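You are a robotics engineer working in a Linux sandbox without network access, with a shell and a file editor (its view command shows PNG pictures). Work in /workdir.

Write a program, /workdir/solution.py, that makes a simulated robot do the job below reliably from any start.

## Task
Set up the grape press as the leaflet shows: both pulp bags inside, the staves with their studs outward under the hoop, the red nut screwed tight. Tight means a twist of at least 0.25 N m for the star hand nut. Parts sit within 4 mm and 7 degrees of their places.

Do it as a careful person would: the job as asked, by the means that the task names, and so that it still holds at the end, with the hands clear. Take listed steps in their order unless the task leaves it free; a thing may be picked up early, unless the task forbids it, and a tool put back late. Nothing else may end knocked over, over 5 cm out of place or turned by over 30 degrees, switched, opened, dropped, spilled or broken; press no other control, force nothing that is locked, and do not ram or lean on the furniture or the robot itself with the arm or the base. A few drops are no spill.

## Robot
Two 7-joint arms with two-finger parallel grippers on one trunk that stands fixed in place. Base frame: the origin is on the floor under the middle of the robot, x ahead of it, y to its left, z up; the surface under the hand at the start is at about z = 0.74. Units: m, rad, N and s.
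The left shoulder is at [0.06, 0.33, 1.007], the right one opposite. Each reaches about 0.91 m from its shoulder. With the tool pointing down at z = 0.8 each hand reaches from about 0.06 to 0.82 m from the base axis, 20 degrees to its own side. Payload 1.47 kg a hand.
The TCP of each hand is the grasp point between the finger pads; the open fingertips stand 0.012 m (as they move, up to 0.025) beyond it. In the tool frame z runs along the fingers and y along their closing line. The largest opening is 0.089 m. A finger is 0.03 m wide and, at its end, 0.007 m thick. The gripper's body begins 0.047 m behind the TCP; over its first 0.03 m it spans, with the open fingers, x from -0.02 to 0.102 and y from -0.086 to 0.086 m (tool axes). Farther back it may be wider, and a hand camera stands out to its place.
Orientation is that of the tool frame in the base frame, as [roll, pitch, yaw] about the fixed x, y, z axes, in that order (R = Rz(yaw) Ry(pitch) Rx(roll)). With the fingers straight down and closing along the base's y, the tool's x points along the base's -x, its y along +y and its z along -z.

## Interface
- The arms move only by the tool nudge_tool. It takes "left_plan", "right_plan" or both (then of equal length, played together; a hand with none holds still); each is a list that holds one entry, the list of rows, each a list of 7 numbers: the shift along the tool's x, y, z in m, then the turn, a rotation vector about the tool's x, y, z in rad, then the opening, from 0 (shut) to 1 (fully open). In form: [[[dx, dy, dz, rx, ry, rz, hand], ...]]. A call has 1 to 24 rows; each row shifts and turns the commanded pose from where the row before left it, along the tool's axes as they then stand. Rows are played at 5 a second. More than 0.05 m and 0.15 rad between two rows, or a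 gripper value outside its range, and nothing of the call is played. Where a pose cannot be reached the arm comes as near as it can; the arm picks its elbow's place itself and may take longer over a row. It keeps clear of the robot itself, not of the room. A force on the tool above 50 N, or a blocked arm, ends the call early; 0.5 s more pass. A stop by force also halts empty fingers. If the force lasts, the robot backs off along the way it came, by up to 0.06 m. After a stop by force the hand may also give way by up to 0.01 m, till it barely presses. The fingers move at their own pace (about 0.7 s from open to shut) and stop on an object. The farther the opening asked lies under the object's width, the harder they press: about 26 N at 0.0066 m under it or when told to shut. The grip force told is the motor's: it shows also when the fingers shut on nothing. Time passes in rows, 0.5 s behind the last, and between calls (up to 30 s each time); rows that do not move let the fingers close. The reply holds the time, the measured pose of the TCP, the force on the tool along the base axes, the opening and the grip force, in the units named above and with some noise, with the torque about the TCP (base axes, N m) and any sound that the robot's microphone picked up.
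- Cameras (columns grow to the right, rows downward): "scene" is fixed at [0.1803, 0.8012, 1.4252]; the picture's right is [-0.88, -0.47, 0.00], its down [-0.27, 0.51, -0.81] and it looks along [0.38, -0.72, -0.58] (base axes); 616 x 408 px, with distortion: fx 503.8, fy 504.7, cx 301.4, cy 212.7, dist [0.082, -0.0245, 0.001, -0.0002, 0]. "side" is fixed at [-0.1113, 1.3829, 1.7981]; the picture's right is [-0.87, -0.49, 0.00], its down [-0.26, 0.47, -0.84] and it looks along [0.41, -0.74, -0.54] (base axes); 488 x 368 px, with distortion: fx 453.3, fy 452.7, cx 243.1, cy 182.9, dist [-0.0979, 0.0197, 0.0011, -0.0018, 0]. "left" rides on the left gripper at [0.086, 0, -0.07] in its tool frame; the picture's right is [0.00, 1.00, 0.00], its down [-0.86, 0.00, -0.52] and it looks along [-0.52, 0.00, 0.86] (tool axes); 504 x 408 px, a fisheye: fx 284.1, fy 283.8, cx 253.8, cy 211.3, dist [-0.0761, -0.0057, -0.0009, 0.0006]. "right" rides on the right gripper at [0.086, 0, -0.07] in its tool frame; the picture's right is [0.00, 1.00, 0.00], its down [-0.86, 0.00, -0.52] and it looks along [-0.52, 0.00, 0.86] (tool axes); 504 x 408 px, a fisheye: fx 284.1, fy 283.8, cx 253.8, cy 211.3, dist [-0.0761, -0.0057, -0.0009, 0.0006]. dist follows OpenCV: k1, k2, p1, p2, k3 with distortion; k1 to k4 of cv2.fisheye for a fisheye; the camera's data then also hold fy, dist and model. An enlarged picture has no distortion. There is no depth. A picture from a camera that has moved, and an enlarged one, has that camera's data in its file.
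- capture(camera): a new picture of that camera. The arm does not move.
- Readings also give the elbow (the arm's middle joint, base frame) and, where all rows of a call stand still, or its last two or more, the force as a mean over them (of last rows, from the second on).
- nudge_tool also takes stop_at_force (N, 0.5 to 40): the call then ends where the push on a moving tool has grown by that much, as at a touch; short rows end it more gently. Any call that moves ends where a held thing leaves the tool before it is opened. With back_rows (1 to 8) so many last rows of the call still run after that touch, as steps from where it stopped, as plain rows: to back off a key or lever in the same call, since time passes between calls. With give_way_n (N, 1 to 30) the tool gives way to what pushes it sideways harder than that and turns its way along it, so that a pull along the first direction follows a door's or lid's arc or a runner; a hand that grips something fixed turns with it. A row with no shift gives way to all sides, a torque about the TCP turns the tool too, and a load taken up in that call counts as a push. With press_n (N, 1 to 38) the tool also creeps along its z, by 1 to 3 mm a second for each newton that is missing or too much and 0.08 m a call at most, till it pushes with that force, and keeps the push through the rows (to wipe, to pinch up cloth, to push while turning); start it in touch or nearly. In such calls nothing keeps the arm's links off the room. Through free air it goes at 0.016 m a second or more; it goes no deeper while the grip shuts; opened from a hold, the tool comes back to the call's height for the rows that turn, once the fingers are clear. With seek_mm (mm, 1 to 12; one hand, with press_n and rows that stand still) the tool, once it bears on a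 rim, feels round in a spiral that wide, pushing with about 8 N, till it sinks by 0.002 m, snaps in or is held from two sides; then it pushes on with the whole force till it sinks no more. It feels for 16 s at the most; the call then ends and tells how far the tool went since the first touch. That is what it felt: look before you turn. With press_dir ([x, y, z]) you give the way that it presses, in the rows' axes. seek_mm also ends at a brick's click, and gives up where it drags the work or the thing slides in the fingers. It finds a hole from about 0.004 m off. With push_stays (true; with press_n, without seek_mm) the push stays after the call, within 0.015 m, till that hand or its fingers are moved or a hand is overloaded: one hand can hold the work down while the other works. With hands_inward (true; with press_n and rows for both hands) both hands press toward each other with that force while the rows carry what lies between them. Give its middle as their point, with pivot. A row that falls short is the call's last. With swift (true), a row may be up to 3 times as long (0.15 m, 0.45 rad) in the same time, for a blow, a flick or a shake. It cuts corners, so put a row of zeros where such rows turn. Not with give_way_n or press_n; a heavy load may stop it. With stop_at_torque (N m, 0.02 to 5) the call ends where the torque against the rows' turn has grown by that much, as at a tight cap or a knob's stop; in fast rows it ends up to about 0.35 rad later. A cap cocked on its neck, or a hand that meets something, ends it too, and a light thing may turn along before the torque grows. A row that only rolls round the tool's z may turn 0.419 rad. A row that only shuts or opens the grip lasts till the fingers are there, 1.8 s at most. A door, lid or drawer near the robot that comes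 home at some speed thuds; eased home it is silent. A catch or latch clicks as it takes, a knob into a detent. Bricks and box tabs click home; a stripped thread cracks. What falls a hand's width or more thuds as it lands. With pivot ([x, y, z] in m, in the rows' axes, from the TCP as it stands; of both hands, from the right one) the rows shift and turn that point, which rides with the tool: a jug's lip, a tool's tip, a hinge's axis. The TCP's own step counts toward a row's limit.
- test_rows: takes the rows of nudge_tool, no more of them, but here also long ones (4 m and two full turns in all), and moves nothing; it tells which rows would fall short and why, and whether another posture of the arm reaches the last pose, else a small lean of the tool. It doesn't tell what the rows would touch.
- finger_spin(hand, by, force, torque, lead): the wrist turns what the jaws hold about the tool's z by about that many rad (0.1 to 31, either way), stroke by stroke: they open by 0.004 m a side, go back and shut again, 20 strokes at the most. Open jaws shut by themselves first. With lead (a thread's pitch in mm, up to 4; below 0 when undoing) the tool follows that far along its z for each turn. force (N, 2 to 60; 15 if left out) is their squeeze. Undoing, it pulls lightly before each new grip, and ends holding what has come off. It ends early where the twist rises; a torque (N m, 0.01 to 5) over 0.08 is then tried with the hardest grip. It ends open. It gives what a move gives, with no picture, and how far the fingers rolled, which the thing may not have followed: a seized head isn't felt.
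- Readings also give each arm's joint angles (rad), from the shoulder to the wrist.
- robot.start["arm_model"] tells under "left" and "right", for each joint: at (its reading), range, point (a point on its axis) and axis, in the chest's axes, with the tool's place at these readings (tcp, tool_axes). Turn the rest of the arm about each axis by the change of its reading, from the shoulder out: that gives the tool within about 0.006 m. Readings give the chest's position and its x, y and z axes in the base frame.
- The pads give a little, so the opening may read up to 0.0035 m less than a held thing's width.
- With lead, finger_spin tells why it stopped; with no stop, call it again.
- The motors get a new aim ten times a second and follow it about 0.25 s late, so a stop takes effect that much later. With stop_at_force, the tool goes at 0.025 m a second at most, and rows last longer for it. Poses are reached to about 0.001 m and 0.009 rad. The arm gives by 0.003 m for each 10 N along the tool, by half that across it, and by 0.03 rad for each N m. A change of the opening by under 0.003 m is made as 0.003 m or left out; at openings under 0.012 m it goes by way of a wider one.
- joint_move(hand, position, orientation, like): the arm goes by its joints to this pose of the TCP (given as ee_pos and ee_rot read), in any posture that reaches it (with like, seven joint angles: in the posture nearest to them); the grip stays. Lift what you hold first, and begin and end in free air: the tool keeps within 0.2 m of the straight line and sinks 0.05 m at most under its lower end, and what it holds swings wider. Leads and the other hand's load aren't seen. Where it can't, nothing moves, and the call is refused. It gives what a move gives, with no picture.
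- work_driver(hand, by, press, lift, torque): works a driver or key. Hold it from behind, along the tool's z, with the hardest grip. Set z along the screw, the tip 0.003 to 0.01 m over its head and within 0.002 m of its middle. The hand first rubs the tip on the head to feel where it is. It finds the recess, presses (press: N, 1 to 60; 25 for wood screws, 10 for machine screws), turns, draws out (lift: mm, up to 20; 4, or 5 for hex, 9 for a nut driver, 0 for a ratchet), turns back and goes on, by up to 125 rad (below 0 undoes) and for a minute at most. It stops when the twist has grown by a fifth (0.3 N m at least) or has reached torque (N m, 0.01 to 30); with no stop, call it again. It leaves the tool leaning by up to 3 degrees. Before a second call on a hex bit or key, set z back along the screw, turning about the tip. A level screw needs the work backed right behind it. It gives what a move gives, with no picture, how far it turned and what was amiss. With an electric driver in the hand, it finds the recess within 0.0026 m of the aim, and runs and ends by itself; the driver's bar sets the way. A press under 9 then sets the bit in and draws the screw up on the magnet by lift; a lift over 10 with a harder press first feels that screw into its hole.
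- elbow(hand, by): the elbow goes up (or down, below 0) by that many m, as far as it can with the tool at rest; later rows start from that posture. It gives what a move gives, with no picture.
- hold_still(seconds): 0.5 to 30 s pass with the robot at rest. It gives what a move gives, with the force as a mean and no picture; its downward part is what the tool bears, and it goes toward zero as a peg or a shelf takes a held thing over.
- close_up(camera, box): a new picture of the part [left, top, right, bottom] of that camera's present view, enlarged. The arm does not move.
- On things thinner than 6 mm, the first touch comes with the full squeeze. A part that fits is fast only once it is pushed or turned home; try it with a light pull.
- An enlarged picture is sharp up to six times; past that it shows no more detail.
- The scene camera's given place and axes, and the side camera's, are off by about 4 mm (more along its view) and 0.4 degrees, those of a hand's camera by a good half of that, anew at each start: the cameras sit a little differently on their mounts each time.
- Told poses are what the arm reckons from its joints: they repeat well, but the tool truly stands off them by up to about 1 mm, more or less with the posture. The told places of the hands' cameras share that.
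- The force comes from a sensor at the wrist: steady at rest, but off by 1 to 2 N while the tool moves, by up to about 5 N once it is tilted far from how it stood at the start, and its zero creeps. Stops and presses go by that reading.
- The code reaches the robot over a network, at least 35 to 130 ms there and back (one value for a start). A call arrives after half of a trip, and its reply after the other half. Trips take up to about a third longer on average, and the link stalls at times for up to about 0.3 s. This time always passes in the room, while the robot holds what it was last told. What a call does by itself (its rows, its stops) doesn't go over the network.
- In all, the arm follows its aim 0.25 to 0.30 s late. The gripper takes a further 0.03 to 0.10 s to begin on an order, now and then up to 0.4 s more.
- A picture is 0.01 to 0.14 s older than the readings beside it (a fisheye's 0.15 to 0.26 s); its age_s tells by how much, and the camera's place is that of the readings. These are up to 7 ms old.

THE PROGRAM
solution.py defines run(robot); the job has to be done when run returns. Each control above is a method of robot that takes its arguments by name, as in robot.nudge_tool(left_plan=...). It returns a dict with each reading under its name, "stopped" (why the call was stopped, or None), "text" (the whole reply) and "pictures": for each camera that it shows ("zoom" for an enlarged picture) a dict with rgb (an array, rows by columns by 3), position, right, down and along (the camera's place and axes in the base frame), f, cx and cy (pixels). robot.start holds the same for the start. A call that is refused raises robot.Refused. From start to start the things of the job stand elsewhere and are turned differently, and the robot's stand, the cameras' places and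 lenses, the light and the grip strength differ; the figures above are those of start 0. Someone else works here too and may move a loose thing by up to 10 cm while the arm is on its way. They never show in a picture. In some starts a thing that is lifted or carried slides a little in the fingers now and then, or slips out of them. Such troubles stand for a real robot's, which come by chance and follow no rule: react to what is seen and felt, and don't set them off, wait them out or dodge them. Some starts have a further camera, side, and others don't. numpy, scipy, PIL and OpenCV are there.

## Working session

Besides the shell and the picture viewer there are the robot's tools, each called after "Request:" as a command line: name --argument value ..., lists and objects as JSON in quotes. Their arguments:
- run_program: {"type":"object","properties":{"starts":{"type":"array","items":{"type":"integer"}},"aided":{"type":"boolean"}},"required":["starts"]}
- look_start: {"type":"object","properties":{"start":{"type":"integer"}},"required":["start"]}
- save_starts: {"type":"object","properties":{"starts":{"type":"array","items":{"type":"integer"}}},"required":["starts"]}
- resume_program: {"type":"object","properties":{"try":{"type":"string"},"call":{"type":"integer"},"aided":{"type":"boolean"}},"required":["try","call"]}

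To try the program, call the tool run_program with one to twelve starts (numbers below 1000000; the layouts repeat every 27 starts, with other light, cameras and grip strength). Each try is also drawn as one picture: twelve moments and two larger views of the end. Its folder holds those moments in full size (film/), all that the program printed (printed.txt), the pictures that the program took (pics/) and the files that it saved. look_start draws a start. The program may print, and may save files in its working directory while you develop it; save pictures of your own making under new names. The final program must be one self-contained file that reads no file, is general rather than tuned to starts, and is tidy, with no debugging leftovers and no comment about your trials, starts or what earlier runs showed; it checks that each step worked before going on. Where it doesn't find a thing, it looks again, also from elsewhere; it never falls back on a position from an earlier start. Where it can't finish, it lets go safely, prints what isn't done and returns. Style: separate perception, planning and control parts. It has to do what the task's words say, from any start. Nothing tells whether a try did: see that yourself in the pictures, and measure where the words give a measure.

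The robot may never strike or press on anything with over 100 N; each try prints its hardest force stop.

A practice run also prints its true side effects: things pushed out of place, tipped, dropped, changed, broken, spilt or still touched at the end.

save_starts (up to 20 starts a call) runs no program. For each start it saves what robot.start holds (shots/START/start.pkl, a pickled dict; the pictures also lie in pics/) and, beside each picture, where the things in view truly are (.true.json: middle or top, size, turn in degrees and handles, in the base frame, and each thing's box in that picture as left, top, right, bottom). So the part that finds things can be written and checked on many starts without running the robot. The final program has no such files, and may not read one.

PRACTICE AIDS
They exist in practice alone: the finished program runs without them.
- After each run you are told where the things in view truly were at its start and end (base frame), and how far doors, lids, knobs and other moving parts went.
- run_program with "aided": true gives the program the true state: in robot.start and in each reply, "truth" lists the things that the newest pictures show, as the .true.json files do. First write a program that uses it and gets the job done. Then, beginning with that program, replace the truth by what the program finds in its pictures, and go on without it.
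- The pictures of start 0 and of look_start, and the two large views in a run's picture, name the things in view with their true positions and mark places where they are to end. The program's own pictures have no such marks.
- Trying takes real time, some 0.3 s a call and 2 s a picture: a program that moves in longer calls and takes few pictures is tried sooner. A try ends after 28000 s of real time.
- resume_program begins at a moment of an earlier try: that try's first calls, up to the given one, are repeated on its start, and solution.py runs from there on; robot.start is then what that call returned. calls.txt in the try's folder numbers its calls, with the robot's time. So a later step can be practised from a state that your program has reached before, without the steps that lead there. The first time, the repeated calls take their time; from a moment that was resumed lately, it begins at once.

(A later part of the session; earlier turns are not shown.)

```bash
cd /workdir && wc -l src/*.py && ls dev && ls runs | tail -20
```

```text
   157 src/a_base.py
   136 src/b_kit.py
   352 src/c_see.py
    30 src/d_see2.py
   149 src/d_see2a.py
    33 src/d_see2b.py
   154 src/d_see3.py
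   139 src/e_plan.py
   348 src/f_plan2.py
   194 src/g_control.py
   472 src/h_job.py
  2164 total
c1.py
cam.py
data.py
ed.py
fit.py
harness.py
lib.py
m1.py
m2.py
m3.py
m4.py
m5.py
m6.py
m_a.py
m_all.py
m_b.py
m_c.py
m_d.py
m_e.py
m_f.py
m_g.py
mont.py
show.sh
t1.py
t10.py
t11.py
t12.py
t13.py
t14.py
t15.py
t16.py
t17.py
t18.py
t19.py
t2.py
t20.py
t21.py
t22.py
t23.py
t3.py
t4.py
t5.py
t6.py
t7.py
t8.py
t9.py
x0.py
x1.py
025_start93
025_start96
026_start100
026_start104
026_start83
026_start89
026_start93
026_start96
027_start84
027_start85
027_start87
027_start91
027_start97
027_start99
028_start84
028_start87
028_start97
029_start27
029_start32
029_start52
```

View /workdir/runs/029_start32/film.png

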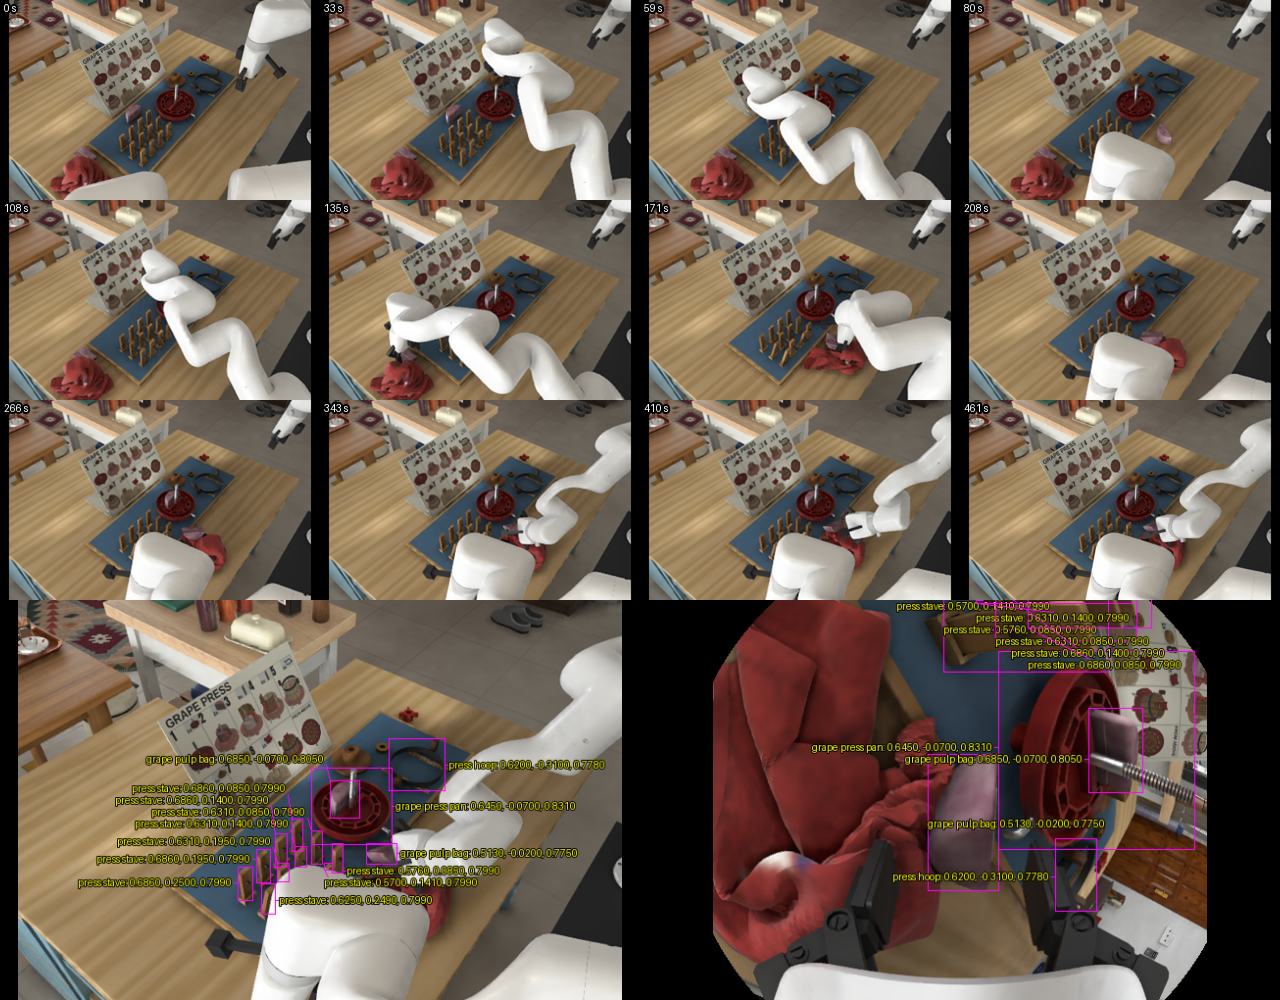

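```bash
cd /workdir && cat src/a_base.py src/b_kit.py
```

```text
"""Sets up the grape press: pulp bags, staves, hoop, plate, washer and star nut.

The parts of this file, in order: geometry, the kit, perception, planning, control, the job.
Poses are 4 x 4 matrices in the robot's base frame; units are m, rad, N and s.
"""
import collections
import copy
import functools
import itertools

import cv2
import numpy as np
from scipy.ndimage import map_coordinates
from scipy.optimize import least_squares, linear_sum_assignment
from scipy.spatial import ConvexHull
from scipy.spatial.transform import Rotation


class Trouble(Exception):
    """A step did not work, and the job cannot go on."""


class Setback(Trouble):
    """A step did not work this time, and may be begun anew."""


# ======================================================================================
# Geometry
# ======================================================================================

DEG = np.pi / 180
UP = np.array([0.0, 0.0, 1.0])
FINGERS_DOWN = np.diag([1.0, -1.0, -1.0, 1.0])
inverse = np.linalg.inv
norm = np.linalg.norm


def shift(x=0.0, y=0.0, z=0.0):
    pose = np.eye(4)
    pose[:3, 3] = x, y, z
    return pose


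def spin(x=0.0, y=0.0, z=0.0):
    """The turn with this rotation vector."""
    pose = np.eye(4)
    pose[:3, :3] = cv2.Rodrigues(np.array([x, y, z], float))[0]
    return pose


def offset(values):
    """A shift and a rotation vector, six numbers, as a pose."""
    return shift(*values[:3]) @ spin(*values[3:6])


def turn_of(pose):
    return Rotation.from_matrix(pose[:3, :3]).as_rotvec()


def place(pose, points):
    return np.asarray(points, float) @ pose[:3, :3].T + pose[:3, 3]


def moved(pose, by):
    return shift(*by) @ pose


def turned(pose, by, about=None):
    """The pose turned by a rotation vector in base axes, about a point or its own origin."""
    about = pose[:3, 3] if about is None else np.asarray(about)
    return shift(*about) @ spin(*by) @ shift(*-about) @ pose


def unit(vector):
    return vector / (norm(vector, axis=-1, keepdims=True) + 1e-12)


def wrap(angle, period=2 * np.pi):
    return (angle + period / 2) % period - period / 2


def bearing(vector):
    return np.arctan2(vector[1], vector[0])


def swing(a, b):
    """The rotation vector of the least turn that takes direction a to direction b."""
    axis = np.cross(a, b)
    return unit(axis) * np.arctan2(norm(axis), a @ b)


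def tilt_of(pose):
    return np.arccos(np.clip(pose[2, 2], -1, 1))


def levelled(pose):
    return turned(pose, swing(pose[:3, 2], UP))


def tool_pose(position, heading, pitch=0.0):
    """Fingers down, the camera on the side of `heading`, the fingers leaning toward it by `pitch`."""
    return shift(*position) @ spin(z=heading) @ FINGERS_DOWN @ spin(y=pitch)


def lean_and_heading(tool):
    lean = swing(-UP, tool[:3, 2])
    return lean, bearing((spin(*-lean) @ tool)[:3, 0])


def circle(radius, z, count=48):
    angles = np.linspace(0, 2 * np.pi, count, endpoint=False)
    return np.stack([radius * np.cos(angles), radius * np.sin(angles), np.full(count, z)], 1)


class Solid:
    """A box, or an upright cylinder, by the pose of its middle and its half sizes."""

    def __init__(self, pose, half, is_round=False):
        self.pose, self.half, self.is_round = pose, np.array(half, float), is_round

    def at(self, pose):
        return Solid(pose @ self.pose, self.half, self.is_round)

    def distance(self, points):
        local = np.abs((points - self.pose[:3, 3]) @ self.pose[:3, :3])
        if self.is_round:
            beyond = np.stack([np.hypot(local[..., 0], local[..., 1]), local[..., 2]], -1) - self.half[1:]
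        else:
            beyond = local - self.half
        return norm(np.maximum(beyond, 0), axis=-1) + np.minimum(beyond.max(-1), 0)

    def surface(self, spacing):
        grid = np.meshgrid(*[np.linspace(-h, h, int(2 * h / spacing) + 2) for h in self.half])
        points = np.stack(grid, -1).reshape(-1, 3)
        points = points[(np.abs(points) > self.half - 1e-9).any(1)]
        if self.is_round:
            flat = points[:, :2]
            points[:, :2] = unit(flat) * np.abs(flat).max(1, keepdims=True)
        return place(self.pose, points)


def box(x, y, z):
    """The box that spans these three ranges."""
    low, high = np.sort(np.array([x, y, z], float)).T
    return Solid(shift(*(low + high) / 2), (high - low) / 2)


def cylinder(radius, bottom, top):
    return Solid(shift(z=(bottom + top) / 2), (radius, radius, (top - bottom) / 2), True)


def clearance(points, solids, far=0.03):
    """The least distance from the points to the solids, `far` at most."""
    middle = (points.min(0) + points.max(0)) / 2
    extent = norm(points.max(0) - middle)
    return min([far] + [s.distance(points).min() for s in solids if s.distance(middle) < extent + far])


# ======================================================================================
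# The kit: sizes of the parts, and the places that the leaflet gives them
# ======================================================================================
# The press frame lies on the mat under the spindle. The spout points along its -x and
# the rib runs along its y. A part's frame lies in the middle of its underside.

TABLE_Z = 0.74
BOARD_THICKNESS = 0.012
MAT_Z = TABLE_Z + BOARD_THICKNESS
BOARD_X, BOARD_Y = (-0.120, 0.180), (-0.395, 0.395)
TABLE_X, TABLE_Y = (-0.42, 0.34), (-0.62, 0.62)

PAN_RADIUS, PAN_RIM_INSIDE, PAN_HEIGHT, PAN_FLOOR = 0.0935, 0.089, 0.040, 0.026
SOCKET_RADIUS, SOCKET_HALF_DEPTH, SOCKET_HALF_WIDTH, RING_OUTSIDE = 0.0605, 0.0056, 0.0131, 0.069
SOCKET_DEPTH = PAN_HEIGHT - PAN_FLOOR
SPINDLE_RADIUS, SPINDLE_TOP = 0.006, 0.158
SOCKET_STEPS = ([60, 30, 0, -30, -60, -90], [90, 120, 150, 180, 210, 240])

STAVE_THICKNESS, STAVE_WIDTH, STAVE_HEIGHT, STUD_HEIGHT = 0.010, 0.025, 0.095, 0.063
RACK_X, RACK_Y = (-0.075, -0.020, 0.035), (0.155, 0.210, 0.265, 0.320)
RACK_HEIGHT = 0.015

BAG_THICKNESS, BAG_LENGTH, BAG_HEIGHT, BAG_BEVEL = 0.040, 0.096, 0.055, 0.007
BAG_FROM_SPINDLE = 0.029

HOOP_RADIUS, HOOP_THICKNESS, HOOP_BAND, HOOP_ON_BARS = 0.0685, 0.0016, 0.0125, 0.008
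HANDLE_RADIUS, HANDLE_WIDTH, HANDLE_TOP = 0.0888, 0.018, 0.036
PLATE_RADIUS, PLATE_DISC, HUB_RADIUS, PLATE_HEIGHT, HOLE_RADIUS = 0.052, 0.012, 0.021, 0.047, 0.0076
WASHER_RADIUS, WASHER_HEIGHT = 0.017, 0.012
NUT_RADIUS, NUT_HEIGHT, WING_RADIUS, WING_THICKNESS, WING_BOTTOM = 0.0149, 0.025, 0.0278, 0.0072, 0.009
WING_ROUNDING, NUT_TORQUE, THREAD_PITCH = 0.0022, 0.25, 0.002


def socket_pose(press, azimuth):
    """Where a stave stands in its socket; the stave's x is the way its stud points."""
    return press @ spin(z=azimuth * DEG) @ shift(SOCKET_RADIUS, 0, PAN_FLOOR)


def pocket_pose(press, side):
    """Where a bag stands, beyond the rib (side 0) or before it (1); its x is toward its round side."""
    return press @ spin(z=side * np.pi) @ shift(BAG_FROM_SPINDLE, 0, PAN_FLOOR)


def seat_height(kind):
    """How high above the mat a part's underside ends."""
    plate = PAN_FLOOR + BAG_HEIGHT
    return {"hoop": PAN_FLOOR + STUD_HEIGHT + 0.004, "plate": plate, "washer": plate + PLATE_HEIGHT,
            "nut": plate + PLATE_HEIGHT + WASHER_HEIGHT}[kind]


def bag_corners(scale, z):
    """The outline of a bag at one height: a half round with blunt ends."""
    arc = circle(0.0484, z, 48)
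    arc = arc[arc[:, 0] > 0.012] - (BAG_FROM_SPINDLE, 0, 0)
    ends = [[x, side * y, z] for side in (1, -1) for x, y in ((-0.0194, 0.0436), (-0.0154, 0.0464))]
    return np.vstack([arc, ends]) * (scale, scale, 1)


def rounded(solid, radius):
    """Points on a box with rounded edges."""
    core = np.array(list(itertools.product((1, -1), repeat=3))) * (solid.half - radius)
    ways = unit(np.array([way for way in itertools.product((0, 1), repeat=3) if any(way)], float))
    return place(solid.pose, np.vstack([corner + radius * np.sign(corner) * ways for corner in core]))


def drum(radius, bottom, top):
    return np.vstack([circle(radius, bottom), circle(radius, top)])


def pair(half):
    return -half, half


WINGS = [box(pair(WING_RADIUS), pair(WING_THICKNESS / 2), (WING_BOTTOM, NUT_HEIGHT - 0.0005)).at(spin(z=a))
         for a in (0, np.pi / 2)]

HANDLES = [box(pair(0.0067), pair(HANDLE_WIDTH / 2), (0.001, HANDLE_TOP)).at(shift(y=s * HANDLE_RADIUS)) for s in (1, -1)]

SOLIDS = {
    "stave": [box(pair(STAVE_THICKNESS / 2), pair(STAVE_WIDTH / 2), (0, STAVE_HEIGHT)),
              box((0, 0.013), pair(0.004), (STUD_HEIGHT - 0.004, STUD_HEIGHT + 0.004))],
    "bag": [box((-0.02, x), pair(y), (0, BAG_HEIGHT))
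            for x, y in ((-0.008, 0.048), (0.004, 0.040), (0.013, 0.031), (0.020, 0.018))],
    "hoop": [box((HOOP_RADIUS - 0.002, HOOP_RADIUS + 0.002), pair(0.019), (0, HOOP_BAND)).at(spin(z=k * 30 * DEG))
             for k in range(12)]
    + HANDLES,
    "plate": [cylinder(PLATE_RADIUS, 0, PLATE_DISC), cylinder(HUB_RADIUS, 0, PLATE_HEIGHT)],
    "washer": [cylinder(WASHER_RADIUS, 0, WASHER_HEIGHT)],
    "nut": [cylinder(NUT_RADIUS, 0, NUT_HEIGHT)] + WINGS,
}

PIECES = {
    "pan": [drum(PAN_RADIUS, 0.012, PAN_HEIGHT)],
    "stave": [s.surface(1.0) for s in SOLIDS["stave"]],
    "bag": [np.vstack([bag_corners(0.9, 0.0005), bag_corners(1, BAG_BEVEL),
                       bag_corners(1, BAG_HEIGHT - BAG_BEVEL), bag_corners(0.9, BAG_HEIGHT - 0.0005)])],
    "hoop": [s.surface(1.0) for s in SOLIDS["hoop"]],
    "plate": [drum(PLATE_RADIUS, 0, PLATE_DISC), drum(HUB_RADIUS, 0, PLATE_HEIGHT)],
    "washer": [drum(WASHER_RADIUS, 0, WASHER_HEIGHT)],
    "nut": [drum(NUT_RADIUS, 0, NUT_HEIGHT)] + [rounded(wing, WING_ROUNDING) for wing in WINGS],
}
CORNERS = {kind: np.vstack(pieces) for kind, pieces in PIECES.items()}


class Part:
    """A loose part and where it is believed to be."""

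    def __init__(self, kind, pose):
        self.kind, self.pose = kind, pose
        self.is_placed, self.is_disturbed = False, False
        self.missed_from = []  # tool poses at which the fingers did not get it

    def solids(self):
        return [s.at(self.pose) for s in SOLIDS[self.kind]]

    def corners(self):
        return place(self.pose, CORNERS[self.kind])

    def radius(self):
        return norm(self.corners() - self.middle(), axis=1).max()

    def middle(self):
        return place(self.pose, [0, 0, CORNERS[self.kind][:, 2].max() / 2])


FIXTURES = {
    "table": [box(pair(2), pair(2), (-0.2, -BOARD_THICKNESS))],
    "board": [box(BOARD_X, BOARD_Y, (-0.02, 0))],
    "leaflet": [box((0, 0.10), (-0.205, 0.230), (0, 0.305)).at(shift(0.198, 0, -BOARD_THICKNESS) @ spin(y=27 * DEG))],
    "pan": [cylinder(PAN_RADIUS, 0, PAN_HEIGHT), box((-0.115, 0), pair(0.008), (0, PAN_FLOOR))],
    "spindle": [cylinder(SPINDLE_RADIUS, 0, SPINDLE_TOP)],
    "holders": [box((x - 0.009, x + 0.009), (y - 0.017, y + 0.017), (0, RACK_HEIGHT)) for x in RACK_X for y in RACK_Y],
    "bars": [box((-0.11, 0.04), (y - 0.006, y + 0.006), (0, HOOP_ON_BARS)) for y in (-0.19, -0.29)],
}
```

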